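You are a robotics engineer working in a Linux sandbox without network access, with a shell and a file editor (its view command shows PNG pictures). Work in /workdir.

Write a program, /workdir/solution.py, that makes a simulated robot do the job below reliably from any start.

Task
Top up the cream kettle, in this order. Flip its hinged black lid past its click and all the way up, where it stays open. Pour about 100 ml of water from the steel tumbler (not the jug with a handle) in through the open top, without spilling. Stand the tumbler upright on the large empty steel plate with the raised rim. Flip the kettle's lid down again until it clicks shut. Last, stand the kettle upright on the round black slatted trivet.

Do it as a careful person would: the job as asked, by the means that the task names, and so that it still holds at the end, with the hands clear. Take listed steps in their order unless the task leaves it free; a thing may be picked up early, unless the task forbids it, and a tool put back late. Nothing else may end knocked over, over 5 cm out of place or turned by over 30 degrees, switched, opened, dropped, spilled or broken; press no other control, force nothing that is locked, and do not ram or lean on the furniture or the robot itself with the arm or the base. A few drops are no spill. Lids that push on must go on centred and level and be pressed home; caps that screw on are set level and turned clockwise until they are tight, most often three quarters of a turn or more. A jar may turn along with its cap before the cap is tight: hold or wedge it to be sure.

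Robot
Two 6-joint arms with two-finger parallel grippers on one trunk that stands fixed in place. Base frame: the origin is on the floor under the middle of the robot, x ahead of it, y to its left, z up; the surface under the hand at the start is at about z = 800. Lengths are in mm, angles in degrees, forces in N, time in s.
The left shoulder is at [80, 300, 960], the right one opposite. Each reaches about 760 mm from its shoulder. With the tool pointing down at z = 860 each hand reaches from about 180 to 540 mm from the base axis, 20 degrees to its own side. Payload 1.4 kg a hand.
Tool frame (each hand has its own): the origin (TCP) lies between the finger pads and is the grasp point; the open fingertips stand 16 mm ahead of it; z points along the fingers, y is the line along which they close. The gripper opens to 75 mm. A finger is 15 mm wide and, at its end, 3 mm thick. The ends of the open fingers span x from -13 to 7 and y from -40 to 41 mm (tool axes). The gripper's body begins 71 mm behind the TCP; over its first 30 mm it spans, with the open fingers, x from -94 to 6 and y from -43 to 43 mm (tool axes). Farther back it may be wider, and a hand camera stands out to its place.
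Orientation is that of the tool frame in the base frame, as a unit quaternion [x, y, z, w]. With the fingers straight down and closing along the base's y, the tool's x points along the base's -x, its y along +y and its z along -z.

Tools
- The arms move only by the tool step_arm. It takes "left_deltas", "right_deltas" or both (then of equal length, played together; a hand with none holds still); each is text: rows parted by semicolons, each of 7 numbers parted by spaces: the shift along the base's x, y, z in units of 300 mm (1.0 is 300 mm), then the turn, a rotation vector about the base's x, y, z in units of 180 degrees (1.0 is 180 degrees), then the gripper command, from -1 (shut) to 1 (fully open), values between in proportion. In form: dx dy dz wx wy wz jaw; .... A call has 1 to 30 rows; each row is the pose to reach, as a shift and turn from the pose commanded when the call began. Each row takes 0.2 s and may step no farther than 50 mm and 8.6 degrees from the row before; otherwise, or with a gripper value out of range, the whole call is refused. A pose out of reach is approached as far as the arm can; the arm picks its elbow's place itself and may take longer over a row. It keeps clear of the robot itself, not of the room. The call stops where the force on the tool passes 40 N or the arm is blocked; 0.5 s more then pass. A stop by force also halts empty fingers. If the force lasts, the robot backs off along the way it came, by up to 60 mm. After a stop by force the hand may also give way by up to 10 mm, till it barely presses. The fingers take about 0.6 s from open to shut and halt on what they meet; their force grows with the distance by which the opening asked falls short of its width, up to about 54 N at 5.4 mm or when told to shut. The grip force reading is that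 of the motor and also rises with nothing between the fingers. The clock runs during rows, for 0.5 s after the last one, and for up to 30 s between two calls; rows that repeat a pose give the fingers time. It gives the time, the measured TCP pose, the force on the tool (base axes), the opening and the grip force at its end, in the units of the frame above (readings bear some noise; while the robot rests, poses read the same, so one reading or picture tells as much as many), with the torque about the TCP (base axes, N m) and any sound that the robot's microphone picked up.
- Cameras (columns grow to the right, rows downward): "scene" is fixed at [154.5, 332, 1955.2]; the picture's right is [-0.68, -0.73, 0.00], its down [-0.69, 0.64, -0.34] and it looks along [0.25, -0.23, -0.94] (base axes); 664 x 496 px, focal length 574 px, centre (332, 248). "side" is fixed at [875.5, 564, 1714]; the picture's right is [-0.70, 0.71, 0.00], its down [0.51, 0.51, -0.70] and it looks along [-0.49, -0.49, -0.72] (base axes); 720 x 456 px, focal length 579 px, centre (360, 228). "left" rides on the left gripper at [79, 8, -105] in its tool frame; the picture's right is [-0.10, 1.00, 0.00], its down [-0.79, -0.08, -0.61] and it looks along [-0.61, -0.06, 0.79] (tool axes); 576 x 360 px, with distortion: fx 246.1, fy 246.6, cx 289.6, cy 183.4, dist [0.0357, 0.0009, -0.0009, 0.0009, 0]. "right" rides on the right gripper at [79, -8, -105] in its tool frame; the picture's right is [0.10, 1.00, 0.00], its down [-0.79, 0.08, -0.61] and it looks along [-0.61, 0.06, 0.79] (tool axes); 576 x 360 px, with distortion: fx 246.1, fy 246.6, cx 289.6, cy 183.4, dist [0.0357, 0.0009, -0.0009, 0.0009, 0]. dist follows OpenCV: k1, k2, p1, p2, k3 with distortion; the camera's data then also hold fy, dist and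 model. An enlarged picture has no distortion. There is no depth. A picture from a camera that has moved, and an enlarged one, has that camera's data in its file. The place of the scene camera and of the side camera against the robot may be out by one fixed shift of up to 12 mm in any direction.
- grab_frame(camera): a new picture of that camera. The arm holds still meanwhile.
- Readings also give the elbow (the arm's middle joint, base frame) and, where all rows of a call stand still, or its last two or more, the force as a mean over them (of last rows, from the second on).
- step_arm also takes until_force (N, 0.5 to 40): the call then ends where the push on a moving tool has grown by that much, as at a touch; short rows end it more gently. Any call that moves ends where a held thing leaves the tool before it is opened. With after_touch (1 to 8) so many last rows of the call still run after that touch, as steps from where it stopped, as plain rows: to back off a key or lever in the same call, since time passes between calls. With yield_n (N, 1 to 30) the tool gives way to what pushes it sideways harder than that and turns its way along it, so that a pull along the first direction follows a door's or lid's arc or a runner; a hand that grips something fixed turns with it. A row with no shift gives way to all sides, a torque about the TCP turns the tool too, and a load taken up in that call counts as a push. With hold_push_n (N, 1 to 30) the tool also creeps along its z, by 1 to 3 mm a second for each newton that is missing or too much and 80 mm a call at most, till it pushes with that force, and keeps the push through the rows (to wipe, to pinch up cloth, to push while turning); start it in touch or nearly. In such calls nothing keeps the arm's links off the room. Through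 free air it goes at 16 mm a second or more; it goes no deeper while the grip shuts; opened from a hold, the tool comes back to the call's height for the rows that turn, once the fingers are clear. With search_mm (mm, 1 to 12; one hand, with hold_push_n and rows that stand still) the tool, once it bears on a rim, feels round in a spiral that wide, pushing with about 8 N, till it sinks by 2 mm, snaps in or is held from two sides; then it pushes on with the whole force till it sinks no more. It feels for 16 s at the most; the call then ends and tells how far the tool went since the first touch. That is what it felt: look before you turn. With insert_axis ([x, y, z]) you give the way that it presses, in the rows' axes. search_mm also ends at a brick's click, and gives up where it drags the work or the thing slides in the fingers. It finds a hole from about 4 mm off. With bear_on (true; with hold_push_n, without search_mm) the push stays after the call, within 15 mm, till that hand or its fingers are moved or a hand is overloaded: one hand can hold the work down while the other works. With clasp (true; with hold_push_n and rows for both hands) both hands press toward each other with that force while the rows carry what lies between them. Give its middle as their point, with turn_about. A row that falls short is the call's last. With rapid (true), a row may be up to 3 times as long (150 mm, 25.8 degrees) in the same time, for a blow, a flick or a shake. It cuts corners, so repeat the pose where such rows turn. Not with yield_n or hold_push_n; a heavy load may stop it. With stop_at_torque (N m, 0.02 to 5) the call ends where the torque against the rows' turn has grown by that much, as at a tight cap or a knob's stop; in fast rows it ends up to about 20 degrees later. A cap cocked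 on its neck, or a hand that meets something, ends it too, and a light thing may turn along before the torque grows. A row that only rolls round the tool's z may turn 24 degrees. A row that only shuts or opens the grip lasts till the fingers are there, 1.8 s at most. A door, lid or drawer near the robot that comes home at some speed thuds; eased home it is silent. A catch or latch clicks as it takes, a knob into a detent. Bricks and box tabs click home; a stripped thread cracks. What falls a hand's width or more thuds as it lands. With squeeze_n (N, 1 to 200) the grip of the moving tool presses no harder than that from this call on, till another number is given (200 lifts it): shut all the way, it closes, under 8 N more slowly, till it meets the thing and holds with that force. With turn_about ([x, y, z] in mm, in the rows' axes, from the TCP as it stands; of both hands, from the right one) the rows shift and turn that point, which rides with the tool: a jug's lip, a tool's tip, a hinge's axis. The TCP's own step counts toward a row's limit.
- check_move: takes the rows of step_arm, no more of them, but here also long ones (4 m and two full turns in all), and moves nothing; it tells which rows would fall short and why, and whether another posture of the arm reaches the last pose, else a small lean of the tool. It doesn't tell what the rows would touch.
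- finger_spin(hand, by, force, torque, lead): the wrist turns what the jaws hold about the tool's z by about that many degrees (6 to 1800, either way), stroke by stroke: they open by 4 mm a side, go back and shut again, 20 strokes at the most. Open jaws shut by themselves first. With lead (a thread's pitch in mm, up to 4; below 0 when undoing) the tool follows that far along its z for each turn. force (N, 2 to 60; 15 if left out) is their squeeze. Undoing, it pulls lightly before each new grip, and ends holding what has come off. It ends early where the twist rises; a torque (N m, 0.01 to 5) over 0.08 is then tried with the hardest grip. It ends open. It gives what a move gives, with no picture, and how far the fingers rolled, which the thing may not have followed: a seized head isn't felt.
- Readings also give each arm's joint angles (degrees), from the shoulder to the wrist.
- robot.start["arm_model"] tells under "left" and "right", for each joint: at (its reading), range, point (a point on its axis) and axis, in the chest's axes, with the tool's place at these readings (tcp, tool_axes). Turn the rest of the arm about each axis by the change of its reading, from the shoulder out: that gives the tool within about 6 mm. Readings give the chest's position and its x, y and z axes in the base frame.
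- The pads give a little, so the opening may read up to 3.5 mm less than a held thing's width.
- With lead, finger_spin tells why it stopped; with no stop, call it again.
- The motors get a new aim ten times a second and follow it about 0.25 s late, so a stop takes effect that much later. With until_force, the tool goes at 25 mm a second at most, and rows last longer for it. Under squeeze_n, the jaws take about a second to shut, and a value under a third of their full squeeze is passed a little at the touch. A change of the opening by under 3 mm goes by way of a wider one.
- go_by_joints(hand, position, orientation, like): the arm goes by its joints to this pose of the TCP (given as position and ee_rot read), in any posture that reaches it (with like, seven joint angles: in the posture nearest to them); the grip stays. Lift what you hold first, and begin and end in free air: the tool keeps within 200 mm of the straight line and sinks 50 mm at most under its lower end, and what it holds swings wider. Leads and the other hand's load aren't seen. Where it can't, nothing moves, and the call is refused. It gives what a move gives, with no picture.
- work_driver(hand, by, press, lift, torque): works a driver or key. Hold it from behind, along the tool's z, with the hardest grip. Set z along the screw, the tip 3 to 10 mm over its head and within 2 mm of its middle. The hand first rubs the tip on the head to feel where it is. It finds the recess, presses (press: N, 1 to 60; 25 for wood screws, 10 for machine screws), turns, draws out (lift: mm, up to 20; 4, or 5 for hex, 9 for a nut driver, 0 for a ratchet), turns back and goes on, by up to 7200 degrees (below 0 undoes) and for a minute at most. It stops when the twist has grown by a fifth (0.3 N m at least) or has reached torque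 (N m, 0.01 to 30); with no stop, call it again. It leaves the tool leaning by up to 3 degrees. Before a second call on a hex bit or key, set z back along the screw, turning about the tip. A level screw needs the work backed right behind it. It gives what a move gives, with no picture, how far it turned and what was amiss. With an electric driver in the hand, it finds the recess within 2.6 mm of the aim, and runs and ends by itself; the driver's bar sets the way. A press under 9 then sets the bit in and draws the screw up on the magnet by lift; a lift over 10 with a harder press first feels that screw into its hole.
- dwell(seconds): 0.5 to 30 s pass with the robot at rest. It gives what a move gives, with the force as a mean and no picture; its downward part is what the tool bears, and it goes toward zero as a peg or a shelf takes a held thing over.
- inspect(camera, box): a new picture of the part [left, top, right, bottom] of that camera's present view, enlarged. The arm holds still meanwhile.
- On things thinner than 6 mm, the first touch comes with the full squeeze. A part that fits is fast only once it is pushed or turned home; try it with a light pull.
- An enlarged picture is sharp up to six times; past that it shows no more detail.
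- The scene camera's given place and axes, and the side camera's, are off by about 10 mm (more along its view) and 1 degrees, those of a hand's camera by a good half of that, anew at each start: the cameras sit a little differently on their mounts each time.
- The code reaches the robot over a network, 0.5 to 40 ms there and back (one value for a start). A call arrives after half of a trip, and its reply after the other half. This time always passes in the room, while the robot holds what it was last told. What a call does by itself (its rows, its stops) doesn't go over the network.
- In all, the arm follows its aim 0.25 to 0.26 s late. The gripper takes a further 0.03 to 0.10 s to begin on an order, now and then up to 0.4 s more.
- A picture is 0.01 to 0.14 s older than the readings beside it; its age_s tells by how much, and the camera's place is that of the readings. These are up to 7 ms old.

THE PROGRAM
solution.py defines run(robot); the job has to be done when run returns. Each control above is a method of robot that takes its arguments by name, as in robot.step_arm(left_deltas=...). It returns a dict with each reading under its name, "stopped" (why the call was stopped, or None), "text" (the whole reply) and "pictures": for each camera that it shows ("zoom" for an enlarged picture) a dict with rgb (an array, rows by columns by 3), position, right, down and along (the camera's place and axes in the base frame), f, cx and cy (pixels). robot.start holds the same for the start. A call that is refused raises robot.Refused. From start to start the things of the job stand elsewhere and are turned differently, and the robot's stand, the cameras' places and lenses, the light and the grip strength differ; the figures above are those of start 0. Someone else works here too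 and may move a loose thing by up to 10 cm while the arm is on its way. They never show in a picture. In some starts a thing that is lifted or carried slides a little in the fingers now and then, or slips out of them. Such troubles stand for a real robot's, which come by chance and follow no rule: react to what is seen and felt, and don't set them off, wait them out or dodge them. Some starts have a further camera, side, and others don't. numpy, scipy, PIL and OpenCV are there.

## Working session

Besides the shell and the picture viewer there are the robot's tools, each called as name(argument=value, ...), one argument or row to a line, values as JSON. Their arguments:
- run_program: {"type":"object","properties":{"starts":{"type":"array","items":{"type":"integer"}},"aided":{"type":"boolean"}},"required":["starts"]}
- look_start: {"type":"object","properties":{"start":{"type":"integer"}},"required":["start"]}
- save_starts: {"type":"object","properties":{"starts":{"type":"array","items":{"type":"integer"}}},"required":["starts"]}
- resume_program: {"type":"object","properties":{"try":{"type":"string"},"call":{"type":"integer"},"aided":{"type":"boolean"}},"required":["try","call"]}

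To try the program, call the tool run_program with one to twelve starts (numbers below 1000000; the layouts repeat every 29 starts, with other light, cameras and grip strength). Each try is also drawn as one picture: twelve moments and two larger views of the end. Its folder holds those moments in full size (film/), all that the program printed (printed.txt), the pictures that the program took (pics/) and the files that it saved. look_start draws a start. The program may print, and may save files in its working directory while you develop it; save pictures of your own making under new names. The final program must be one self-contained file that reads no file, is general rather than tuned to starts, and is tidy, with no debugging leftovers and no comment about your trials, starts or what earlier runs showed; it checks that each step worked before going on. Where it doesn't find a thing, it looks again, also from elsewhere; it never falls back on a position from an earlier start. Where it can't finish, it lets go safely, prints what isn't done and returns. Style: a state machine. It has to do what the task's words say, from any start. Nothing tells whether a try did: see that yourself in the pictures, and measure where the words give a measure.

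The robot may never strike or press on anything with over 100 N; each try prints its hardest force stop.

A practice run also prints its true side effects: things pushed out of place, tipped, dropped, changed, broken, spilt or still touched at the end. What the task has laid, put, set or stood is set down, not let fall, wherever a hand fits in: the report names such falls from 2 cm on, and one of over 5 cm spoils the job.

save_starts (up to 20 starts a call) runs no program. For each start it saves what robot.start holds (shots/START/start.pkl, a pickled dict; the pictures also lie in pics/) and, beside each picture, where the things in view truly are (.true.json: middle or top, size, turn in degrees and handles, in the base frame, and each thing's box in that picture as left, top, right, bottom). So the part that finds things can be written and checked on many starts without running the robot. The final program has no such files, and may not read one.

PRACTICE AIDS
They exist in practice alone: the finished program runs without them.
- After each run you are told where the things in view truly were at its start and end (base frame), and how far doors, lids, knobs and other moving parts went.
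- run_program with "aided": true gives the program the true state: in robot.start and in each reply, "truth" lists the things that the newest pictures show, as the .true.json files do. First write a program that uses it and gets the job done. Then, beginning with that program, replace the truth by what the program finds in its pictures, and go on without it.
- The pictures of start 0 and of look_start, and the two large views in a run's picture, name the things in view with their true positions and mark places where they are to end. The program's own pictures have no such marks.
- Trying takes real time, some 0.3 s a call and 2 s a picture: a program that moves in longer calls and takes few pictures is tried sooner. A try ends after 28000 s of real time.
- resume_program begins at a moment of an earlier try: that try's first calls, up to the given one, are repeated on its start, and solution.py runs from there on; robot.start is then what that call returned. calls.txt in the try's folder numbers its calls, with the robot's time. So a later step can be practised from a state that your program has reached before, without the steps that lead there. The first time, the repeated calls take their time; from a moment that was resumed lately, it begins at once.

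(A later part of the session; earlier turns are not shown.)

run_program(
  starts=[203,206,207,210,212,214,216,217,218,219,220,221],
  aided=true,
)

```text
start 203: the program ran to its end; ended at 410 s after 198 calls; force stops 0; side effects: none; picture: runs/045_start203/film.png
truly, at the start (base frame, mm): kettle lid middle [506.0, -30.0, 999.0], turned to -0.0 degrees (shut 0.0, open 82.0); steel tumbler middle [428.0, 131.0, 848.0], turned 92.0 degrees; kettle middle [478.0, -33.0, 898.0], turned -173.0 degrees; rimmed steel plate middle [440.0, 374.0, 811.0], turned 173.0 degrees; trivet middle [457.0, -292.0, 809.0], turned 58.0 degrees; kettle switch middle [443.0, 61.0, 822.0], turned to -0.0 degrees (shut 0.0, open 14.0); kitchen scale tare button middle [629.0, -370.0, 819.0], slid to -0.0 (shut 0.0, open 2.0); spoon middle [632.0, 245.0, 809.0], turned -88.0 degrees; noodle saucepan middle [699.0, 332.0, 846.0], turned -87.0 degrees; kitchen scale middle [715.0, -315.0, 809.0], turned -90.0 degrees; school tiffin box lid middle [685.0, 75.0, 852.0], turned -90.0 degrees; school tiffin box middle [685.0, 75.0, 828.0], turned -90.0 degrees; fork middle [748.0, 215.0, 811.0], turned -90.0 degrees; checked dish cloth middle [714.0, -107.0, 802.0], its own corners [[610.0, -5.0, 804.0], [612.0, -211.0, 801.0], [819.0, -207.0, 801.0], [815.0, -5.0, 801.0]], 100% lying open; masala cup middle [805.0, 275.0, 811.0], turned -90.0 degrees; batter pot middle [700.0, 610.0, 846.0], turned -90.0 degrees
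truly, at the end (base frame, mm): kettle lid middle [452.0, -287.0, 1017.0], turned to -0.0 degrees (shut 0.0, open 82.0); steel tumbler middle [433.0, 377.0, 852.0], turned 119.0 degrees; kettle middle [457.0, -315.0, 916.0], turned -79.0 degrees; rimmed steel plate middle [440.0, 374.0, 811.0], turned 173.0 degrees; trivet middle [457.0, -292.0, 809.0], turned 58.0 degrees; kettle switch middle [367.0, -357.0, 840.0], turned to 0.0 degrees (shut 0.0, open 14.0)
truly, parts that move: kettle lid turns from 0 (shut) to 82 (open) degrees: -0 at the start, -0 to 82 on the way, -0 at the end; kettle switch turns from 0 (shut) to 14 (open) degrees: -0 at the start, -0 to -0 on the way, 0 at the end; kitchen scale tare button slides from 0 (shut) to 2 (open) mm: -0 at the start, -0 to -0 on the way, -0 at the end; blender speed dial turns from 0 (shut) to 120 (open) degrees: 0 at the start, 0 to 0 on the way, 0 at the end; blender drive turns from 0 (shut) to 180 (open) degrees: 0 at the start, 0 to 0 on the way, 0 at the end; left grocery cupboard door turns from 0 (shut) to 108 (open) degrees: 0 at the start, 0 to 0 on the way, 0 at the end
About 97 ml have been poured.
The kettle is topped up and stands on the trivet; the tumbler stands on the plate.

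start 206: the program ran to its end; ended at 460 s after 209 calls; force stops 0; side effects: none; picture: runs/045_start206/film.png
truly, at the start (base frame, mm): kettle lid middle [540.0, 58.0, 999.0], turned to -0.0 degrees (shut 0.0, open 82.0); steel tumbler middle [507.0, 206.0, 848.0], turned -96.0 degrees; kettle middle [512.0, 54.0, 898.0], turned -172.0 degrees; rimmed steel plate middle [504.0, 445.0, 811.0], turned -1.0 degrees; trivet middle [527.0, -187.0, 809.0], turned 3.0 degrees; kettle switch middle [474.0, 146.0, 822.0], turned to -0.0 degrees (shut 0.0, open 14.0); kitchen scale tare button middle [679.0, -270.0, 819.0], slid to -0.0 (shut 0.0, open 2.0); spoon middle [682.0, 345.0, 809.0], turned -88.0 degrees; school tiffin box lid middle [735.0, 175.0, 852.0], turned -90.0 degrees; school tiffin box middle [735.0, 175.0, 828.0], turned -90.0 degrees; kitchen scale middle [765.0, -215.0, 809.0], turned -90.0 degrees; noodle saucepan middle [749.0, 432.0, 846.0], turned -87.0 degrees; fork middle [798.0, 315.0, 811.0], turned -90.0 degrees
truly, at the end (base frame, mm): kettle lid middle [524.0, -183.0, 1017.0], turned to -0.0 degrees (shut 0.0, open 82.0); steel tumbler middle [501.0, 445.0, 852.0], turned -66.0 degrees; kettle middle [537.0, -208.0, 916.0], turned -61.0 degrees; rimmed steel plate middle [504.0, 445.0, 811.0], turned -1.0 degrees; trivet middle [527.0, -187.0, 809.0], turned 3.0 degrees; kettle switch middle [464.0, -276.0, 840.0], turned to 0.0 degrees (shut 0.0, open 14.0)
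truly, parts that move: kettle lid turns from 0 (shut) to 82 (open) degrees: -0 at the start, -0 to 82 on the way, -0 at the end; kettle switch turns from 0 (shut) to 14 (open) degrees: -0 at the start, -0 to -0 on the way, 0 at the end; kitchen scale tare button slides from 0 (shut) to 2 (open) mm: -0 at the start, -0 to -0 on the way, -0 at the end; blender speed dial turns from 0 (shut) to 120 (open) degrees: 0 at the start, 0 to 0 on the way, 0 at the end; left grocery cupboard door turns from 0 (shut) to 108 (open) degrees: 0 at the start, 0 to 0 on the way, 0 at the end
The kettle is topped up and stands on the trivet; the tumbler stands on the plate.

start 207: the program ran to its end; ended at 393 s after 190 calls; force stops 0; side effects: none; picture: runs/045_start207/film.png
truly, at the start (base frame, mm): kettle lid middle [498.0, -42.0, 999.0], turned to -0.0 degrees (shut 0.0, open 82.0); steel tumbler middle [506.0, 196.0, 848.0], turned 99.0 degrees; kettle middle [526.0, -38.0, 898.0], turned 8.0 degrees; rimmed steel plate middle [547.0, 420.0, 811.0], turned -92.0 degrees; trivet middle [559.0, -300.0, 809.0], turned 95.0 degrees; kettle switch middle [564.0, -131.0, 822.0], turned to -0.0 degrees (shut 0.0, open 14.0); kitchen scale tare button middle [729.0, -320.0, 819.0], slid to -0.0 (shut 0.0, open 2.0); spoon middle [732.0, 295.0, 809.0], turned -88.0 degrees; noodle saucepan middle [799.0, 382.0, 846.0], turned -87.0 degrees; kitchen scale middle [815.0, -265.0, 809.0], turned -90.0 degrees; school tiffin box lid middle [785.0, 125.0, 852.0], turned -90.0 degrees; school tiffin box middle [785.0, 125.0, 828.0], turned -90.0 degrees
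truly, at the end (base frame, mm): kettle lid middle [555.0, -292.0, 1017.0], turned to -0.0 degrees (shut 0.0, open 82.0); steel tumbler middle [547.0, 422.0, 852.0], turned 127.0 degrees; kettle middle [529.0, -302.0, 916.0], turned -158.0 degrees; rimmed steel plate middle [547.0, 420.0, 811.0], turned -92.0 degrees; trivet middle [559.0, -300.0, 809.0], turned 95.0 degrees; kettle switch middle [470.0, -222.0, 840.0], turned to 0.0 degrees (shut 0.0, open 14.0)
truly, parts that move: kettle lid turns from 0 (shut) to 82 (open) degrees: -0 at the start, -0 to 82 on the way, -0 at the end; kettle switch turns from 0 (shut) to 14 (open) degrees: -0 at the start, -0 to -0 on the way, 0 at the end; kitchen scale tare button slides from 0 (shut) to 2 (open) mm: -0 at the start, -0 to -0 on the way, -0 at the end; left grocery cupboard door turns from 0 (shut) to 108 (open) degrees: 0 at the start, 0 to 0 on the way, 0 at the end; blender speed dial turns from 0 (shut) to 120 (open) degrees: 0 at the start, 0 to 0 on the way, 0 at the end
About 105 ml have been poured.
The kettle is topped up and stands on the trivet; the tumbler stands on the plate.

start 210: the program ran to its end; ended at 331 s after 169 calls; force stops 0; side effects: none; picture: runs/045_start210/film.png
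truly, at the start (base frame, mm): kettle lid middle [549.0, -31.0, 999.0], turned to -0.0 degrees (shut 0.0, open 82.0); steel tumbler middle [462.0, 162.0, 848.0], turned 112.0 degrees; kettle middle [552.0, -59.0, 898.0], turned -84.0 degrees; rimmed steel plate middle [513.0, 368.0, 811.0], turned 101.0 degrees; trivet middle [485.0, -288.0, 809.0], turned 177.0 degrees; kettle switch middle [458.0, -94.0, 822.0], turned to -0.0 degrees (shut 0.0, open 14.0); kitchen scale tare button middle [679.0, -370.0, 819.0], slid to -0.0 (shut 0.0, open 2.0); spoon middle [682.0, 245.0, 809.0], turned -88.0 degrees; noodle saucepan middle [749.0, 332.0, 846.0], turned -87.0 degrees; kitchen scale middle [765.0, -315.0, 809.0], turned -90.0 degrees; school tiffin box lid middle [735.0, 75.0, 852.0], turned -90.0 degrees; school tiffin box middle [735.0, 75.0, 828.0], turned -90.0 degrees; fork middle [798.0, 215.0, 811.0], turned -90.0 degrees; checked dish cloth middle [764.0, -107.0, 802.0], its own corners [[660.0, -5.0, 804.0], [662.0, -211.0, 801.0], [869.0, -207.0, 801.0], [865.0, -5.0, 801.0]], 100% lying open
truly, at the end (base frame, mm): kettle lid middle [481.0, -282.0, 1017.0], turned to -0.0 degrees (shut 0.0, open 82.0); steel tumbler middle [511.0, 368.0, 852.0], turned 132.0 degrees; kettle middle [488.0, -309.0, 916.0], turned -74.0 degrees; rimmed steel plate middle [513.0, 368.0, 811.0], turned 101.0 degrees; trivet middle [485.0, -288.0, 809.0], turned 177.0 degrees; kettle switch middle [402.0, -358.0, 840.0], turned to 0.0 degrees (shut 0.0, open 14.0)
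truly, parts that move: kettle lid turns from 0 (shut) to 82 (open) degrees: -0 at the start, -0 to 82 on the way, -0 at the end; kettle switch turns from 0 (shut) to 14 (open) degrees: -0 at the start, -0 to -0 on the way, 0 at the end; kitchen scale tare button slides from 0 (shut) to 2 (open) mm: -0 at the start, -0 to -0 on the way, -0 at the end; blender speed dial turns from 0 (shut) to 120 (open) degrees: 0 at the start, 0 to 0 on the way, 0 at the end; left grocery cupboard door turns from 0 (shut) to 108 (open) degrees: 0 at the start, 0 to 0 on the way, 0 at the end; blender drive turns from 0 (shut) to 180 (open) degrees: 0 at the start, 0 to 0 on the way, 0 at the end
About 101 ml have been poured.
The kettle is topped up and stands on the trivet; the tumbler stands on the plate.

start 212: the program ran to its end; ended at 454 s after 211 calls; force stops 0; side effects: none; picture: runs/045_start212/film.png
truly, at the start (base frame, mm): kettle lid middle [501.0, -54.0, 999.0], turned to -0.0 degrees (shut 0.0, open 82.0); steel tumbler middle [574.0, 166.0, 848.0], turned -24.0 degrees; kettle middle [494.0, -27.0, 898.0], turned 107.0 degrees; rimmed steel plate middle [514.0, 406.0, 811.0], turned -2.0 degrees; trivet middle [462.0, -269.0, 809.0], turned -177.0 degrees; kitchen scale tare button middle [679.0, -320.0, 819.0], slid to -0.0 (shut 0.0, open 2.0); spoon middle [682.0, 295.0, 809.0], turned -88.0 degrees; kettle switch middle [580.0, 24.0, 822.0], turned to -0.0 degrees (shut 0.0, open 14.0); noodle saucepan middle [749.0, 382.0, 846.0], turned -87.0 degrees; kitchen scale middle [765.0, -265.0, 809.0], turned -90.0 degrees; school tiffin box lid middle [735.0, 125.0, 852.0], turned -90.0 degrees; school tiffin box middle [735.0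, 125.0, 828.0], turned -90.0 degrees; fork middle [798.0, 265.0, 811.0], turned -90.0 degrees; checked dish cloth middle [764.0, -57.0, 802.0], its own corners [[660.0, 45.0, 804.0], [662.0, -161.0, 801.0], [869.0, -157.0, 801.0], [865.0, 45.0, 801.0]], 100% lying open
truly, at the end (base frame, mm): kettle lid middle [468.0, -260.0, 1017.0], turned to -0.0 degrees (shut 0.0, open 82.0); steel tumbler middle [512.0, 407.0, 852.0], turned 2.0 degrees; kettle middle [477.0, -286.0, 916.0], turned -70.0 degrees; rimmed steel plate middle [514.0, 406.0, 811.0], turned -2.0 degrees; trivet middle [462.0, -269.0, 809.0], turned -177.0 degrees; kettle switch middle [395.0, -342.0, 840.0], turned to 0.0 degrees (shut 0.0, open 14.0)
truly, parts that move: kettle lid turns from 0 (shut) to 82 (open) degrees: -0 at the start, -0 to 82 on the way, -0 at the end; kitchen scale tare button slides from 0 (shut) to 2 (open) mm: -0 at the start, -0 to -0 on the way, -0 at the end; kettle switch turns from 0 (shut) to 14 (open) degrees: -0 at the start, -0 to -0 on the way, 0 at the end; blender speed dial turns from 0 (shut) to 120 (open) degrees: 0 at the start, 0 to 0 on the way, 0 at the end; blender drive turns from 0 (shut) to 180 (open) degrees: 0 at the start, 0 to 0 on the way, 0 at the end
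About 101 ml have been poured.
The kettle is topped up and stands on the trivet; the tumbler stands on the plate.

start 214: the program ran to its end; ended at 396 s after 189 calls; force stops 0; side effects: none; picture: runs/045_start214/film.png
truly, at the start (base frame, mm): kettle lid middle [516.0, 8.0, 999.0], turned to -0.0 degrees (shut 0.0, open 82.0); steel tumbler middle [460.0, 176.0, 848.0], turned -4.0 degrees; kettle middle [501.0, -16.0, 898.0], turned -121.0 degrees; rimmed steel plate middle [505.0, 405.0, 811.0], turned 68.0 degrees; trivet middle [530.0, -260.0, 809.0], turned -90.0 degrees; kitchen scale tare button middle [679.0, -320.0, 819.0], slid to -0.0 (shut 0.0, open 2.0); kettle switch middle [406.0, 14.0, 822.0], turned to -0.0 degrees (shut 0.0, open 14.0); spoon middle [682.0, 295.0, 809.0], turned -88.0 degrees; noodle saucepan middle [749.0, 382.0, 846.0], turned -87.0 degrees; kitchen scale middle [765.0, -265.0, 809.0], turned -90.0 degrees; school tiffin box lid middle [735.0, 125.0, 852.0], turned -90.0 degrees; school tiffin box middle [735.0, 125.0, 828.0], turned -90.0 degrees; fork middle [798.0, 265.0, 811.0], turned -90.0 degrees
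truly, at the end (base frame, mm): kettle lid middle [531.0, -262.0, 1017.0], turned to -0.0 degrees (shut 0.0, open 82.0); steel tumbler middle [503.0, 403.0, 852.0], turned 26.0 degrees; kettle middle [505.0, -273.0, 916.0], turned -154.0 degrees; rimmed steel plate middle [505.0, 405.0, 811.0], turned 68.0 degrees; trivet middle [530.0, -260.0, 809.0], turned -90.0 degrees; kettle switch middle [442.0, -197.0, 840.0], turned to 0.0 degrees (shut 0.0, open 14.0)
truly, parts that move: kettle lid turns from 0 (shut) to 82 (open) degrees: -0 at the start, -0 to 82 on the way, -0 at the end; kitchen scale tare button slides from 0 (shut) to 2 (open) mm: -0 at the start, -0 to -0 on the way, -0 at the end; kettle switch turns from 0 (shut) to 14 (open) degrees: -0 at the start, -0 to -0 on the way, 0 at the end; blender speed dial turns from 0 (shut) to 120 (open) degrees: 0 at the start, 0 to 0 on the way, 0 at the end; left grocery cupboard door turns from 0 (shut) to 108 (open) degrees: 0 at the start, 0 to 0 on the way, 0 at the end
About 102 ml have been poured.
The kettle is topped up and stands on the trivet; the tumbler stands on the plate.

start 216: the program ran to its end; ended at 448 s after 209 calls; force stops 0; side effects: none; picture: runs/045_start216/film.png
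truly, at the start (base frame, mm): kettle lid middle [502.0, -76.0, 999.0], turned to -0.0 degrees (shut 0.0, open 82.0); steel tumbler middle [431.0, 99.0, 848.0], turned 27.0 degrees; kettle middle [529.0, -69.0, 898.0], turned 15.0 degrees; rimmed steel plate middle [496.0, 416.0, 811.0], turned 90.0 degrees; trivet middle [496.0, -336.0, 809.0], turned -163.0 degrees; kettle switch middle [578.0, -156.0, 822.0], turned to -0.0 degrees (shut 0.0, open 14.0); kitchen scale tare button middle [679.0, -370.0, 819.0], slid to -0.0 (shut 0.0, open 2.0); spoon middle [682.0, 245.0, 809.0], turned -88.0 degrees; noodle saucepan middle [749.0, 332.0, 846.0], turned -87.0 degrees; kitchen scale middle [765.0, -315.0, 809.0], turned -90.0 degrees; school tiffin box lid middle [735.0, 75.0, 852.0], turned -90.0 degrees; school tiffin box middle [735.0, 75.0, 828.0], turned -90.0 degrees; fork middle [798.0, 215.0, 811.0], turned -90.0 degrees; checked dish cloth middle [764.0, -107.0, 802.0], its own corners [[660.0, -5.0, 804.0], [662.0, -211.0, 801.0], [869.0, -207.0, 801.0], [865.0, -5.0, 801.0]], 100% lying open
truly, at the end (base frame, mm): kettle lid middle [502.0, -334.0, 1017.0], turned to -0.0 degrees (shut 0.0, open 82.0); steel tumbler middle [493.0, 418.0, 852.0], turned 70.0 degrees; kettle middle [508.0, -361.0, 916.0], turned -77.0 degrees; rimmed steel plate middle [496.0, 416.0, 811.0], turned 90.0 degrees; trivet middle [496.0, -336.0, 809.0], turned -163.0 degrees; kettle switch middle [420.0, -407.0, 840.0], turned to 0.0 degrees (shut 0.0, open 14.0)
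truly, parts that move: kettle lid turns from 0 (shut) to 82 (open) degrees: -0 at the start, -0 to 82 on the way, -0 at the end; kettle switch turns from 0 (shut) to 14 (open) degrees: -0 at the start, -0 to -0 on the way, 0 at the end; kitchen scale tare button slides from 0 (shut) to 2 (open) mm: -0 at the start, -0 to -0 on the way, -0 at the end; blender speed dial turns from 0 (shut) to 120 (open) degrees: 0 at the start, 0 to 0 on the way, 0 at the end; left grocery cupboard door turns from 0 (shut) to 108 (open) degrees: 0 at the start, 0 to 0 on the way, 0 at the end
About 102 ml have been poured.
The kettle is topped up and stands on the trivet; the tumbler stands on the plate.

start 217: the program ran to its end; ended at 505 s after 233 calls; force stops 0; side effects: none; picture: runs/045_start217/film.png
truly, at the start (base frame, mm): kettle lid middle [522.0, -43.0, 999.0], turned to -0.0 degrees (shut 0.0, open 82.0); steel tumbler middle [458.0, 172.0, 848.0], turned 16.0 degrees; kettle middle [518.0, -15.0, 898.0], turned 100.0 degrees; rimmed steel plate middle [521.0, 369.0, 811.0], turned 93.0 degrees; trivet middle [481.0, -276.0, 809.0], turned 91.0 degrees; kitchen scale tare button middle [679.0, -320.0, 819.0], slid to -0.0 (shut 0.0, open 2.0); spoon middle [682.0, 295.0, 809.0], turned -88.0 degrees; kettle switch middle [609.0, 25.0, 822.0], turned to -0.0 degrees (shut 0.0, open 14.0); noodle saucepan middle [749.0, 382.0, 846.0], turned -87.0 degrees; kitchen scale middle [765.0, -265.0, 809.0], turned -90.0 degrees; school tiffin box lid middle [735.0, 125.0, 852.0], turned -90.0 degrees; school tiffin box middle [735.0, 125.0, 828.0], turned -90.0 degrees; fork middle [798.0, 265.0, 811.0], turned -90.0 degrees
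truly, at the end (base frame, mm): kettle lid middle [482.0, -278.0, 1017.0], turned to -0.0 degrees (shut 0.0, open 82.0); steel tumbler middle [520.0, 368.0, 852.0], turned 44.0 degrees; kettle middle [457.0, -291.0, 916.0], turned -152.0 degrees; rimmed steel plate middle [521.0, 369.0, 811.0], turned 93.0 degrees; trivet middle [481.0, -276.0, 809.0], turned 91.0 degrees; kettle switch middle [390.0, -217.0, 840.0], turned to 0.0 degrees (shut 0.0, open 14.0)
truly, parts that move: kettle lid turns from 0 (shut) to 82 (open) degrees: -0 at the start, -0 to 82 on the way, -0 at the end; kitchen scale tare button slides from 0 (shut) to 2 (open) mm: -0 at the start, -0 to -0 on the way, -0 at the end; kettle switch turns from 0 (shut) to 14 (open) degrees: -0 at the start, -0 to -0 on the way, 0 at the end; blender speed dial turns from 0 (shut) to 120 (open) degrees: 0 at the start, 0 to 0 on the way, 0 at the end; left grocery cupboard door turns from 0 (shut) to 108 (open) degrees: 0 at the start, 0 to 0 on the way, 0 at the end; blender drive turns from 0 (shut) to 180 (open) degrees: 0 at the start, 0 to 0 on the way, 0 at the end
The kettle is topped up and stands on the trivet; the tumbler stands on the plate.

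start 218: the program ran to its end; ended at 409 s after 194 calls; force stops 0; side effects: none; picture: runs/045_start218/film.png
truly, at the start (base frame, mm): kettle lid middle [487.0, -22.0, 999.0], turned to -0.0 degrees (shut 0.0, open 82.0); steel tumbler middle [487.0, 144.0, 848.0], turned 125.0 degrees; kettle middle [514.0, -30.0, 898.0], turned -14.0 degrees; rimmed steel plate middle [525.0, 334.0, 811.0], turned 179.0 degrees; trivet middle [494.0, -283.0, 809.0], turned -160.0 degrees; kettle switch middle [514.0, -129.0, 822.0], turned to -0.0 degrees (shut 0.0, open 14.0); kitchen scale tare button middle [679.0, -320.0, 819.0], slid to -0.0 (shut 0.0, open 2.0); spoon middle [682.0, 295.0, 809.0], turned -88.0 degrees; noodle saucepan middle [749.0, 382.0, 846.0], turned -87.0 degrees; kitchen scale middle [765.0, -265.0, 809.0], turned -90.0 degrees; school tiffin box lid middle [735.0, 125.0, 852.0], turned -90.0 degrees; school tiffin box middle [735.0, 125.0, 828.0], turned -90.0 degrees; fork middle [798.0, 265.0, 811.0], turned -90.0 degrees; checked dish cloth middle [764.0, -57.0, 802.0], its own corners [[660.0, 45.0, 804.0], [662.0, -161.0, 801.0], [869.0, -157.0, 801.0], [865.0, 45.0, 801.0]], 100% lying open
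truly, at the end (base frame, mm): kettle lid middle [495.0, -279.0, 1017.0], turned to -0.0 degrees (shut 0.0, open 82.0); steel tumbler middle [525.0, 332.0, 852.0], turned 148.0 degrees; kettle middle [502.0, -306.0, 916.0], turned -75.0 degrees; rimmed steel plate middle [525.0, 334.0, 811.0], turned 179.0 degrees; trivet middle [494.0, -283.0, 809.0], turned -160.0 degrees; kettle switch middle [415.0, -354.0, 840.0], turned to 0.0 degrees (shut 0.0, open 14.0)
truly, parts that move: kettle lid turns from 0 (shut) to 82 (open) degrees: -0 at the start, -0 to 82 on the way, -0 at the end; kettle switch turns from 0 (shut) to 14 (open) degrees: -0 at the start, -0 to -0 on the way, 0 at the end; kitchen scale tare button slides from 0 (shut) to 2 (open) mm: -0 at the start, -0 to -0 on the way, -0 at the end; blender speed dial turns from 0 (shut) to 120 (open) degrees: 0 at the start, 0 to 0 on the way, 0 at the end; left grocery cupboard door turns from 0 (shut) to 108 (open) degrees: 0 at the start, 0 to 0 on the way, 0 at the end
The kettle is topped up and stands on the trivet; the tumbler stands on the plate.

start 219: the program ran to its end; ended at 588 s after 273 calls; force stops 0; side effects: none; picture: runs/045_start219/film.png
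truly, at the start (base frame, mm): kettle lid middle [509.0, -16.0, 999.0], turned to -0.0 degrees (shut 0.0, open 82.0); steel tumbler middle [545.0, 198.0, 848.0], turned 61.0 degrees; kettle middle [506.0, 12.0, 898.0], turned 98.0 degrees; rimmed steel plate middle [529.0, 524.0, 811.0], turned -94.0 degrees; trivet middle [558.0, -244.0, 809.0], turned 173.0 degrees; kettle switch middle [598.0, 49.0, 822.0], turned to -0.0 degrees (shut 0.0, open 14.0); kitchen scale tare button middle [729.0, -270.0, 819.0], slid to -0.0 (shut 0.0, open 2.0); spoon middle [732.0, 345.0, 809.0], turned -88.0 degrees; school tiffin box lid middle [785.0, 175.0, 852.0], turned -90.0 degrees; school tiffin box middle [785.0, 175.0, 828.0], turned -90.0 degrees; kitchen scale middle [815.0, -215.0, 809.0], turned -90.0 degrees; noodle saucepan middle [799.0, 432.0, 846.0], turned -87.0 degrees
truly, at the end (base frame, mm): kettle lid middle [555.0, -236.0, 1017.0], turned to -0.0 degrees (shut 0.0, open 82.0); steel tumbler middle [530.0, 521.0, 852.0], turned 90.0 degrees; kettle middle [530.0, -248.0, 916.0], turned -152.0 degrees; rimmed steel plate middle [529.0, 524.0, 811.0], turned -94.0 degrees; trivet middle [558.0, -244.0, 809.0], turned 173.0 degrees; kettle switch middle [463.0, -174.0, 840.0], turned to 0.0 degrees (shut 0.0, open 14.0)
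truly, parts that move: kettle lid turns from 0 (shut) to 82 (open) degrees: -0 at the start, -0 to 82 on the way, -0 at the end; kettle switch turns from 0 (shut) to 14 (open) degrees: -0 at the start, -0 to -0 on the way, 0 at the end; kitchen scale tare button slides from 0 (shut) to 2 (open) mm: -0 at the start, -0 to -0 on the way, -0 at the end; blender speed dial turns from 0 (shut) to 120 (open) degrees: 0 at the start, 0 to 0 on the way, 0 at the end; left grocery cupboard door turns from 0 (shut) to 108 (open) degrees: 0 at the start, 0 to 0 on the way, 0 at the end
About 8 ml have been poured.
About 115 ml have been poured.
The kettle is topped up and stands on the trivet; the tumbler stands on the plate.

start 220: the program ran to its end; ended at 467 s after 215 calls; force stops 0; side effects: none; picture: runs/045_start220/film.png
truly, at the start (base frame, mm): kettle lid middle [519.0, -32.0, 999.0], turned to -0.0 degrees (shut 0.0, open 82.0); steel tumbler middle [496.0, 174.0, 848.0], turned -113.0 degrees; kettle middle [544.0, -20.0, 898.0], turned 26.0 degrees; rimmed steel plate middle [580.0, 350.0, 811.0], turned -90.0 degrees; trivet middle [593.0, -303.0, 809.0], turned -1.0 degrees; kettle switch middle [608.0, -97.0, 822.0], turned to -0.0 degrees (shut 0.0, open 14.0); kitchen scale tare button middle [729.0, -320.0, 819.0], slid to -0.0 (shut 0.0, open 2.0); spoon middle [732.0, 295.0, 809.0], turned -88.0 degrees; noodle saucepan middle [799.0, 382.0, 846.0], turned -87.0 degrees; kitchen scale middle [815.0, -265.0, 809.0], turned -90.0 degrees; school tiffin box lid middle [785.0, 125.0, 852.0], turned -90.0 degrees; school tiffin box middle [785.0, 125.0, 828.0], turned -90.0 degrees
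truly, at the end (base frame, mm): kettle lid middle [589.0, -295.0, 1017.0], turned to -0.0 degrees (shut 0.0, open 82.0); steel tumbler middle [577.0, 351.0, 852.0], turned -84.0 degrees; kettle middle [562.0, -303.0, 916.0], turned -162.0 degrees; rimmed steel plate middle [580.0, 350.0, 811.0], turned -90.0 degrees; trivet middle [593.0, -303.0, 809.0], turned -1.0 degrees; kettle switch middle [509.0, -218.0, 840.0], turned to 0.0 degrees (shut 0.0, open 14.0)
truly, parts that move: kettle lid turns from 0 (shut) to 82 (open) degrees: -0 at the start, -0 to 82 on the way, -0 at the end; kettle switch turns from 0 (shut) to 14 (open) degrees: -0 at the start, -0 to -0 on the way, 0 at the end; kitchen scale tare button slides from 0 (shut) to 2 (open) mm: -0 at the start, -0 to -0 on the way, -0 at the end; blender speed dial turns from 0 (shut) to 120 (open) degrees: 0 at the start, 0 to 0 on the way, 0 at the end; left grocery cupboard door turns from 0 (shut) to 108 (open) degrees: 0 at the start, 0 to 0 on the way, 0 at the end
About 101 ml have been poured.
The kettle is topped up and stands on the trivet; the tumbler stands on the plate.

start 221: the program ran to its end; ended at 457 s after 210 calls; force stops 0; side effects: none; picture: runs/045_start221/film.png
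truly, at the start (base frame, mm): kettle lid middle [481.0, -26.0, 999.0], turned to -0.0 degrees (shut 0.0, open 82.0); steel tumbler middle [446.0, 267.0, 848.0], turned -108.0 degrees; kettle middle [482.0, 2.0, 898.0], turned 88.0 degrees; rimmed steel plate middle [457.0, 463.0, 811.0], turned -8.0 degrees; trivet middle [480.0, -260.0, 809.0], turned -90.0 degrees; kitchen scale tare button middle [629.0, -320.0, 819.0], slid to -0.0 (shut 0.0, open 2.0); kitchen scale middle [715.0, -265.0, 809.0], turned -90.0 degrees; spoon middle [632.0, 295.0, 809.0], turned -88.0 degrees; kettle switch middle [579.0, 24.0, 822.0], turned to -0.0 degrees (shut 0.0, open 14.0); checked dish cloth middle [714.0, -57.0, 802.0], its own corners [[610.0, 45.0, 804.0], [612.0, -161.0, 801.0], [819.0, -157.0, 801.0], [815.0, 45.0, 801.0]], 100% lying open; noodle saucepan middle [699.0, 382.0, 846.0], turned -87.0 degrees; school tiffin box lid middle [685.0, 125.0, 852.0], turned -90.0 degrees; school tiffin box middle [685.0, 125.0, 828.0], turned -90.0 degrees
truly, at the end (base frame, mm): kettle lid middle [479.0, -254.0, 1017.0], turned to -0.0 degrees (shut 0.0, open 82.0); steel tumbler middle [455.0, 459.0, 852.0], turned -89.0 degrees; kettle middle [487.0, -281.0, 916.0], turned -71.0 degrees; rimmed steel plate middle [457.0, 463.0, 811.0], turned -8.0 degrees; trivet middle [480.0, -260.0, 809.0], turned -90.0 degrees; kettle switch middle [404.0, -335.0, 840.0], turned to 0.0 degrees (shut 0.0, open 14.0)
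truly, parts that move: kettle lid turns from 0 (shut) to 82 (open) degrees: -0 at the start, -0 to 82 on the way, -0 at the end; kitchen scale tare button slides from 0 (shut) to 2 (open) mm: -0 at the start, -0 to -0 on the way, -0 at the end; kettle switch turns from 0 (shut) to 14 (open) degrees: -0 at the start, -0 to -0 on the way, 0 at the end; blender speed dial turns from 0 (shut) to 120 (open) degrees: 0 at the start, 0 to 0 on the way, 0 at the end; left grocery cupboard door turns from 0 (shut) to 108 (open) degrees: 0 at the start, 0 to 0 on the way, 0 at the end
About 109 ml have been poured.
The kettle is topped up and stands on the trivet; the tumbler stands on the plate.
```

```bash
cd /workdir; dev/lg 045 "water|levels|About" 220 | head -120; wc -l src/*
```

```text
## 045_start203
[77 191s] levels [(64.5, 0.99), (48.0, 0.5), (40.0, 0.4), (30.0, 0.35)]
[77 191s] water 64.5 0.99 162.14
[115 261s] levels [(31.0, 0.99), (71.5, 0.72), (43.0, 0.43), (89.5, -0.26)]
[115 261s] water 31.0 0.99 65.18
## 045_start206
[96 250s] levels [(64.5, 1.0), (25.5, 0.58), (9.0, 0.49), (48.5, 0.3)]
[96 250s] water 64.5 1.0 162.14
[134 322s] levels [(61.0, 0.8), (29.0, 0.78), (10.5, 0.23), (17.0, 0.21)]
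[134 322s] water 61.0 0.8 150.99
## 045_start207
[76 190s] levels [(64.5, 1.0), (27.5, 0.53), (55.0, 0.41), (8.0, 0.04)]
[76 190s] water 64.5 1.0 162.14
[114 261s] levels [(28.0, 1.0), (68.0, 0.83), (18.5, 0.56), (44.0, -0.08)]
[114 261s] water 28.0 1.0 57.52
## 045_start210
[56 130s] levels [(65.0, 0.99), (25.0, 0.55), (9.0, 0.45), (46.5, 0.24)]
[56 130s] water 65.0 0.99 163.75
[94 199s] levels [(30.0, 0.95), (67.5, 0.84), (24.5, 0.56), (20.5, 0.53)]
[94 199s] water 30.0 0.95 62.61
## 045_start212
[96 252s] levels [(65.0, 1.0), (12.0, 0.59), (22.0, 0.29), (44.5, 0.27)]
[96 252s] water 65.0 1.0 163.75
[136 323s] levels [(30.0, 1.0), (70.0, 0.88), (18.0, 0.68), (43.0, -0.18)]
[136 323s] water 30.0 1.0 62.61
## 045_start214
[76 188s] levels [(64.0, 1.0), (31.0, 0.69), (51.0, 0.08), (8.0, -0.02)]
[76 188s] water 64.0 1.0 160.53
[114 258s] levels [(28.5, 0.98), (67.5, 0.84), (17.5, 0.53), (81.0, -0.17)]
[114 258s] water 28.5 0.98 58.78
## 045_start216
[96 250s] levels [(65.0, 1.0), (13.0, 0.54), (41.5, 0.28), (17.5, 0.18)]
[96 250s] water 65.0 1.0 163.75
[134 317s] levels [(29.5, 0.96), (57.5, 0.72), (8.0, 0.36), (46.5, 0.22)]
[134 317s] water 29.5 0.96 61.33
## 045_start217
[116 306s] levels [(65.5, 0.97), (23.5, 0.38), (11.5, 0.35), (45.5, 0.31)]
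[116 306s] water 65.5 0.97 165.37
[154 374s] levels [(61.0, 0.77), (31.0, 0.75), (11.5, 0.17), (8.0, 0.16)]
[154 374s] water 61.0 0.77 150.99
## 045_start218
[78 188s] levels [(64.5, 1.0), (26.5, 0.61), (8.0, 0.43), (49.0, 0.3)]
[78 188s] water 64.5 1.0 162.14
[117 268s] levels [(28.5, 0.81), (64.5, 0.75), (13.5, 0.28), (20.5, 0.02)]
[117 268s] water 28.5 0.81 58.78
## 045_start219
[116 308s] levels [(65.0, 1.0), (26.0, 0.66), (47.0, 0.35), (8.0, 0.21)]
[116 308s] water 65.0 1.0 163.75
[155 381s] levels [(62.5, 0.89), (30.5, 0.88), (13.5, 0.24), (18.0, 0.04)]
[155 381s] water 62.5 0.89 155.74
[198 457s] levels [(24.5, 0.99), (62.0, 0.85), (12.5, 0.21), (17.0, 0.05)]
[198 457s] water 24.5 0.99 48.78
## 045_start220
[98 248s] levels [(64.5, 1.0), (29.0, 0.49), (47.5, 0.31), (8.0, 0.2)]
[98 248s] water 64.5 1.0 162.14
[136 324s] levels [(29.5, 0.99), (68.0, 0.85), (17.5, 0.58), (8.0, -0.22)]
[136 324s] water 29.5 0.99 61.33
## 045_start221
[96 250s] levels [(65.5, 0.99), (22.0, 0.61), (47.5, 0.34), (12.0, 0.32)]
[96 250s] water 65.5 0.99 165.37
[135 324s] levels [(27.5, 0.95), (60.5, 0.9), (9.5, 0.17), (16.5, 0.14)]
[135 324s] water 27.5 0.95 56.25
  113 src/a_head.py
   90 src/b_mesh.py
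   91 src/c_shapes.py
  219 src/d_vision.py
  219 src/e_arm.py
  106 src/f_room.py
  302 src/g_plans.py
  179 src/h_search.py
  225 src/i_eyes.py
   42 src/j_water.py
  446 src/k_job.py
 2032 total
```

```bash
cd /workdir; cat src/j_water.py; cat src/i_eyes.py
```

```text
# ---------------------------------------------------------------- water

PORTION = 100.0


def water_volume(level, tilt=0.0):
    """Millilitres in the tumbler when, so tilted, the water stands at a level on its low side."""
    z = np.arange(3.25, TUMBLER_HEIGHT, 0.5)
    r = inner_radius(z)
    reach = (inner_radius(level) + (z - level) / max(np.tan(np.radians(tilt)), 0.007)) / r
    angle = np.arccos(np.clip(reach, -1, 1))
    return np.sum(r ** 2 * (angle - np.sin(angle) * np.cos(angle))) * 0.5 / 1000


def tumbler_weight(volume):
    return 0.8 + volume / 100


def inner_radius(z):
    return np.interp(z, (4, 95), (26.0, 35.1))


def tilt_keeping(volume):
    """The tilt at which so much water just stays in the tumbler."""
    tilts = np.arange(88.0, 0, -2)
    return np.interp(volume, [water_volume(TUMBLER_HEIGHT, tilt) for tilt in tilts], tilts)


def water_level(view, tumbler):
    """The level at which the pale water most clearly ends at the wall, and how clearly (1 at most)."""
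    levels = np.arange(8, 90, 0.5)
    rings = tumbler(circles(np.c_[inner_radius(levels), levels], 180))
    to_rim = (tumbler.p[2] + TUMBLER_HEIGHT - rings[..., 2:]) / (view.pose.p[2] - rings[..., 2:])
    shown = length((rings + to_rim * (view.pose.p - rings) - tumbler.p)[..., :2]) < 34
    uv = view.project(rings)
    outward = (sample(view.slope, uv)[..., 2::3] * unit(uv - uv.mean(1, keepdims=True))).sum(2)
    clearness = (np.tanh(-outward / view.grain) * shown).sum(1) / np.maximum(shown.sum(1), 30)
    clearness = ndimage.gaussian_filter1d(clearness, 1.0)
    note("levels", [(float(levels[i]), round(float(clearness[i]), 2)) for i in np.argsort(-clearness) if clearness[i] == clearness[max(i - 5, 0):i + 6].max()][:4])  #D
    return levels[clearness.argmax()], clearness.max()


@dataclass
class Finding:
    """A thing's pose (and lid angle) in a view, the share of its outline in view, and of that the share on edges."""
    view: View
    pose: Pose
    lid: float
    share: float
    support: float


class Eyes:
    """Keeps the room's picture of the things, and the arms' errors, true to what the cameras show."""

    SURE = 0.5      # share of an outline that lies on edges when the thing is really there

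    def __init__(self, robot, room):
        self.robot, self.room = robot, room
        self.frames = {name: View(picture) for name, picture in robot.start["pictures"].items()}
        self.scene = self.frames["scene"].pose
        self.usual = dict.fromkeys(SHAPES, 0.0)     # the support that each thing had when first found
        self.doubts = {}                            # where a camera has last missed a thing

    def picture(self, camera, pose, points=None, balls=()):
        """A new view from a camera that stands at pose, enlarged round some points."""
        frame = self.frames[camera].from_pose(pose)
        if points is None:
            return View(self.robot.grab_frame(camera=camera)["pictures"][camera], balls).from_pose(pose)
        uv = np.clip(frame.project(points), 0, frame.size)
        pad = 25 * frame.scale(points.mean(0))
        half = np.clip(((np.ptp(uv, axis=0) / 2 + pad) / frame.size).max(), 1 / 12, 1 / 2) * frame.size
        middle = np.clip((uv.min(0) + uv.max(0)) / 2, half, frame.size - half)
        corners = [int(round(value)) for value in (*(middle - half), *(middle + half))]
        return View(self.robot.inspect(camera=camera, box=corners)["pictures"]["zoom"], balls).from_pose(pose)

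    def look(self, points=None, arm=None):
        """A view from overhead, or from an arm's camera."""
        balls = np.vstack([other.balls(other.pose) for other in self.room.arms if other is not arm]) + (0, 0, 0, 6)
        if arm:
            return self.picture(arm.name, arm.pose @ arm.mount, points, balls)
        return self.picture("scene", self.scene, points, balls)

    def cover(self, *names):
        """All that may hide the things named."""
        room = self.room
        return joined([(fingers(arm.gap) + PALM).placed(arm.pose) for arm in room.arms]
                      + [room.placed(name) for name in room.poses if name not in names])

    def survey(self):
        """Find all things, and the overhead camera's true pose from them and the robot's own stand."""
        given, spread = self.frames["scene"].pose, [3, 3, 3, 0.6, 0.6, 0.6]
        wide = self.look().from_pose(given)
        error, _ = fit(lambda x: [(wide.from_pose(given.nudged(x)), STAND, None)],
                       [0, 0, 0, *aim_error(wide, STAND, None, 24)], spread, (12, 8, 5, 3), np.zeros(6), 800)
        self.scene = given.nudged(error)
        self.room.poses.clear()
        findings = {name: self.find(name, wide=wide.from_pose(self.scene)) for name in SHAPES}
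        views = {name: finding.view for name, finding in findings.items() if finding}
        found = dict(self.room.poses)
        parts = {name: (self.room.shape(name), self.cover(name)) for name in views}

        def poses(x):
            return {name: slid(found[name], x[6 + 3 * k:]) for k, name in enumerate(views)}

        def scene(x):
            camera = given.nudged(x)
            return [(wide.from_pose(camera), STAND, None)] + [
                (views[name].from_pose(camera), parts[name][0].placed(pose), parts[name][1])
                for name, pose in poses(x).items()]

        x, support = fit(scene, [*error] + [0, 0, 0] * len(views), spread + [20, 20, 5] * len(views),
                         (3, 2, 1.5, 1, 1), np.zeros(6 + 3 * len(views)), 800)
        self.scene = given.nudged(x)
        self.room.poses.update(poses(x))
        self.usual.update(zip(views, support[1:]))
        note("survey", x[:6], support * 100); [note_pose("  ", n, p) for n, p in self.room.poses.items()]  #D

    def measure(self, name, pose, arm=None, any_turn=False):
        """Fit a standing thing near a pose."""
        shape, cover, lid = self.room.shape(name), self.cover(name), self.room.lid
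        pose = self.room.resting(name, pose)
        view = self.look(pose(KETTLE_BOUNDS if name == "kettle" else shape.points), arm)
        if name == "kettle":
            pose, support, lid = fit_kettle(view, pose, lid, cover, any_turn)
            shape = kettle_shape(lid)
        else:
            pose, support = fit_standing(view, shape, pose, cover)
        placed = shape.placed(pose)
        share = len(Outline(view, placed, 200, cover)) / max(len(Outline(view.unhidden(), placed, 200, border=-1000)), 1)
        note_pose("measure", name, pose, "lid", lid, "sup", support, "share", share); note_fit(name, [(view, placed, cover)])  #D
        return Finding(view, pose, lid, share, support)

    def accept(self, name, finding):
        self.room.poses[name], self.room.lid = finding.pose, finding.lid
        return finding

    def convincing(self, name, finding, share_of_usual=0.75):
        return finding.support > max(self.SURE, share_of_usual * self.usual[name])

    def find(self, name, arm=None, wide=None):
        """Search for a thing all over a view."""
        for pose in candidates(wide or self.look(arm=arm), name, self.room.shape(name), self.cover(name))[:3]:
            finding = self.measure(name, pose, arm, any_turn=True)
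            if self.convincing(name, finding) and finding.share > 0.25:
                return self.accept(name, finding)
        return None

    def check(self, name):
        """See whether a thing is where it was, else search for it. Tells whether its place is known."""
        if name not in self.room.poses:
            return bool(self.find(name))
        here = self.measure(name, self.room.poses[name])
        if here.share < 0.4:
            return here.support > self.SURE or bool(self.find(name)) or self.room.bears(name)
        if self.convincing(name, here, 0.9):
            return bool(self.accept(name, here))
        return bool(self.find(name) or here.support > self.SURE and self.accept(name, here))

    def doubt(self, name, camera):
        """Take a thing for moved, unless this camera missed it before and it was then found in the same place."""
        pose, earlier = self.room.poses[name], self.doubts.get((name, camera))
        self.doubts[name, camera] = pose
        if earlier in (None, pose) or length(pose.p - earlier.p) > 5:
            raise Trouble(f"the {name} is not seen where it was")

    def confirm(self, name):
        """Make sure, as far as it shows from overhead, that a thing has not been moved."""
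        pose = self.room.poses[name]
        here = self.measure(name, pose)
        turned = name == "kettle" and (abs(wrap(here.pose.yaw - pose.yaw)) > 5
                                       or here.share > 0.7 and abs(here.lid - self.room.lid) > 15)
        if here.share > 0.2 and (turned or length(here.pose.p - pose.p) > 6 or not self.convincing(name, here, 0.65)):
            self.doubt(name, "scene")

    def water(self, least_clearness=0.88):
        """Millilitres in the standing tumbler, or None if the water's edge does not show so clearly."""
        pose = self.room.poses["tumbler"]
        level, clearness = water_level(self.look(pose(SHAPES["tumbler"].points)), pose)
        note("water", level, clearness, water_volume(level))  #D
        return water_volume(level) if clearness > least_clearness else None

    def weak_side(self):
        """The sum of the directions in which the trivet lacks a foot on the counter."""
        pose = self.room.poses["trivet"]
        view = self.look(pose(circles([(125, 0)])[0]))
        outer = np.sign(pose.p[1] - self.room.poses["kettle"].p[1]) * Y
        return sum(hanging_feet(view, pose, self.room.placed("kettle"), (-X, outer)), 0 * Z)

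    def calibrate_mount(self, arm):
        """Find where a hand's camera sits, from the outlines of the fingers."""
        given = arm.first_reading.inverse() @ self.frames[arm.name].pose
        shots = []
        for gap in (20, 75):
            arm.set_jaw(gap)
            tips = fingers(75).points
            shots.append((self.picture(arm.name, given, tips[tips[:, 2] > -40]), fingers(arm.gap), PALM))
        arm.mount = self.fit_mount(given, shots)

    def fit_mount(self, given, shots):
        def scene(x):
            return [(view.from_pose(given.nudged(x)), shape, cover) for view, shape, cover in shots]

        x, support = fit(scene, [*-best_shift(shots, 28), 0, 0, 0], [4] * 3 + [0.2] * 3,
                         (4, 3, 2, 1.5, 1, 0.7, 0.5), np.zeros(6))
        note("mount", x, support * 100); note_fit("mount", scene(x)[1:])  #D
        if support.min() < self.SURE:
            raise Trouble("a hand's camera does not show the fingers clearly")
        return given.nudged(x)

    def camera_pose(self, arm, view):
        """Where a hand's camera stood, from the things in its view, and the support for that."""
        hand = (fingers(arm.gap) + PALM).placed(arm.pose)
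        things = joined(self.room.placed(name) for name in self.room.poses)
        view = view.from_pose(view.pose.turned(aim_error(view, self.room.placed("kettle"), hand, 42)))
        motion, support = fit_freely(view, things, hand, self.room.poses["kettle"](100 * Z), 4.0, 2.0)
        note("camera", arm.name, motion.p, np.array([support * 100])); note_fit("camera", [(view, things.placed(motion), hand)])  #D
        return motion.inverse() @ view.pose, support

    def calibrate_joints(self, arm, sightings):
        """Find an arm's joint offsets from its camera's true poses; a sighting is (joints, pose).

        The offsets are mostly in the wrist, and in the first pose the fingertips lie near their reading.
        """
        target, first = self.room.poses["kettle"](100 * Z), arm.solve(arm.first_reading)

        def misses(error):
            rows = [error[:3] / 0.5, error[3:6] / 3, (arm.true_pose(first, error).p - arm.first_reading.p) / 3]
            for q, seen in sightings:
                camera = arm.true_pose(q, error) @ arm.mount
                rows += [turn_of(camera.R @ seen.R.T) / 0.5, (camera.inverse()(target) - seen.inverse()(target)) / 2]
            return np.concatenate(rows)

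        arm.error = arm.offsets = least_squares(misses, np.zeros(9), loss="soft_l1").x
        note("offsets", arm.name, arm.error, "rest", np.abs(misses(arm.error)[9:].reshape(-1, 6)).max(0) * [.5, .5, .5, 2, 2, 2])  #D

    def sight(self, grasp):
        """Trim an arm's error by a close look at the thing that it is about to take."""
        arm, shape, cover = grasp.arm, self.room.placed(grasp.name), self.cover(grasp.name)
        shift, support = fit_shift(self.look(shape.points, arm), shape, cover, grasp.pose.p)
        note("sight", arm.name, grasp.name, shift, np.array([support * 100]))  #D
        if support < 0.45:
            self.doubt(grasp.name, arm.name)
        else:
            arm.error = arm.error - np.append(np.zeros(6), shift)

    def see_kettle(self, arm):
        """Find the kettle that a hand has set down. Tells whether its place is known."""
        held = arm.pose @ arm.load.pose
        pose, support = fit_swivelled(self.look(held(KETTLE_BOUNDS)), self.room.shape("kettle"), held, arm.pose.p,
                                      self.cover("kettle"))
        note_pose("swivel", "kettle", pose, "sup", support)  #D
        if support > self.SURE and nose_dip(pose):
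            self.room.poses["kettle"] = pose
            return True
        return self.check("kettle")

    def see_tumbler(self, arm, fresh):
        """Find how the tumbler lies in the hand. Tells by how many mm or degrees it has slid from a fresh grip."""
        pose, slide, support = fit_held(self.picture(arm.name, arm.mount), fresh, fingers(arm.gap) + PALM)
        note_pose("see_load", "tumbler", arm.pose @ pose, "slide", slide, "sup", support, "gap", arm.gap)  #D
        if support < self.SURE:
            return np.inf
        arm.load.pose = pose
        return slide
```

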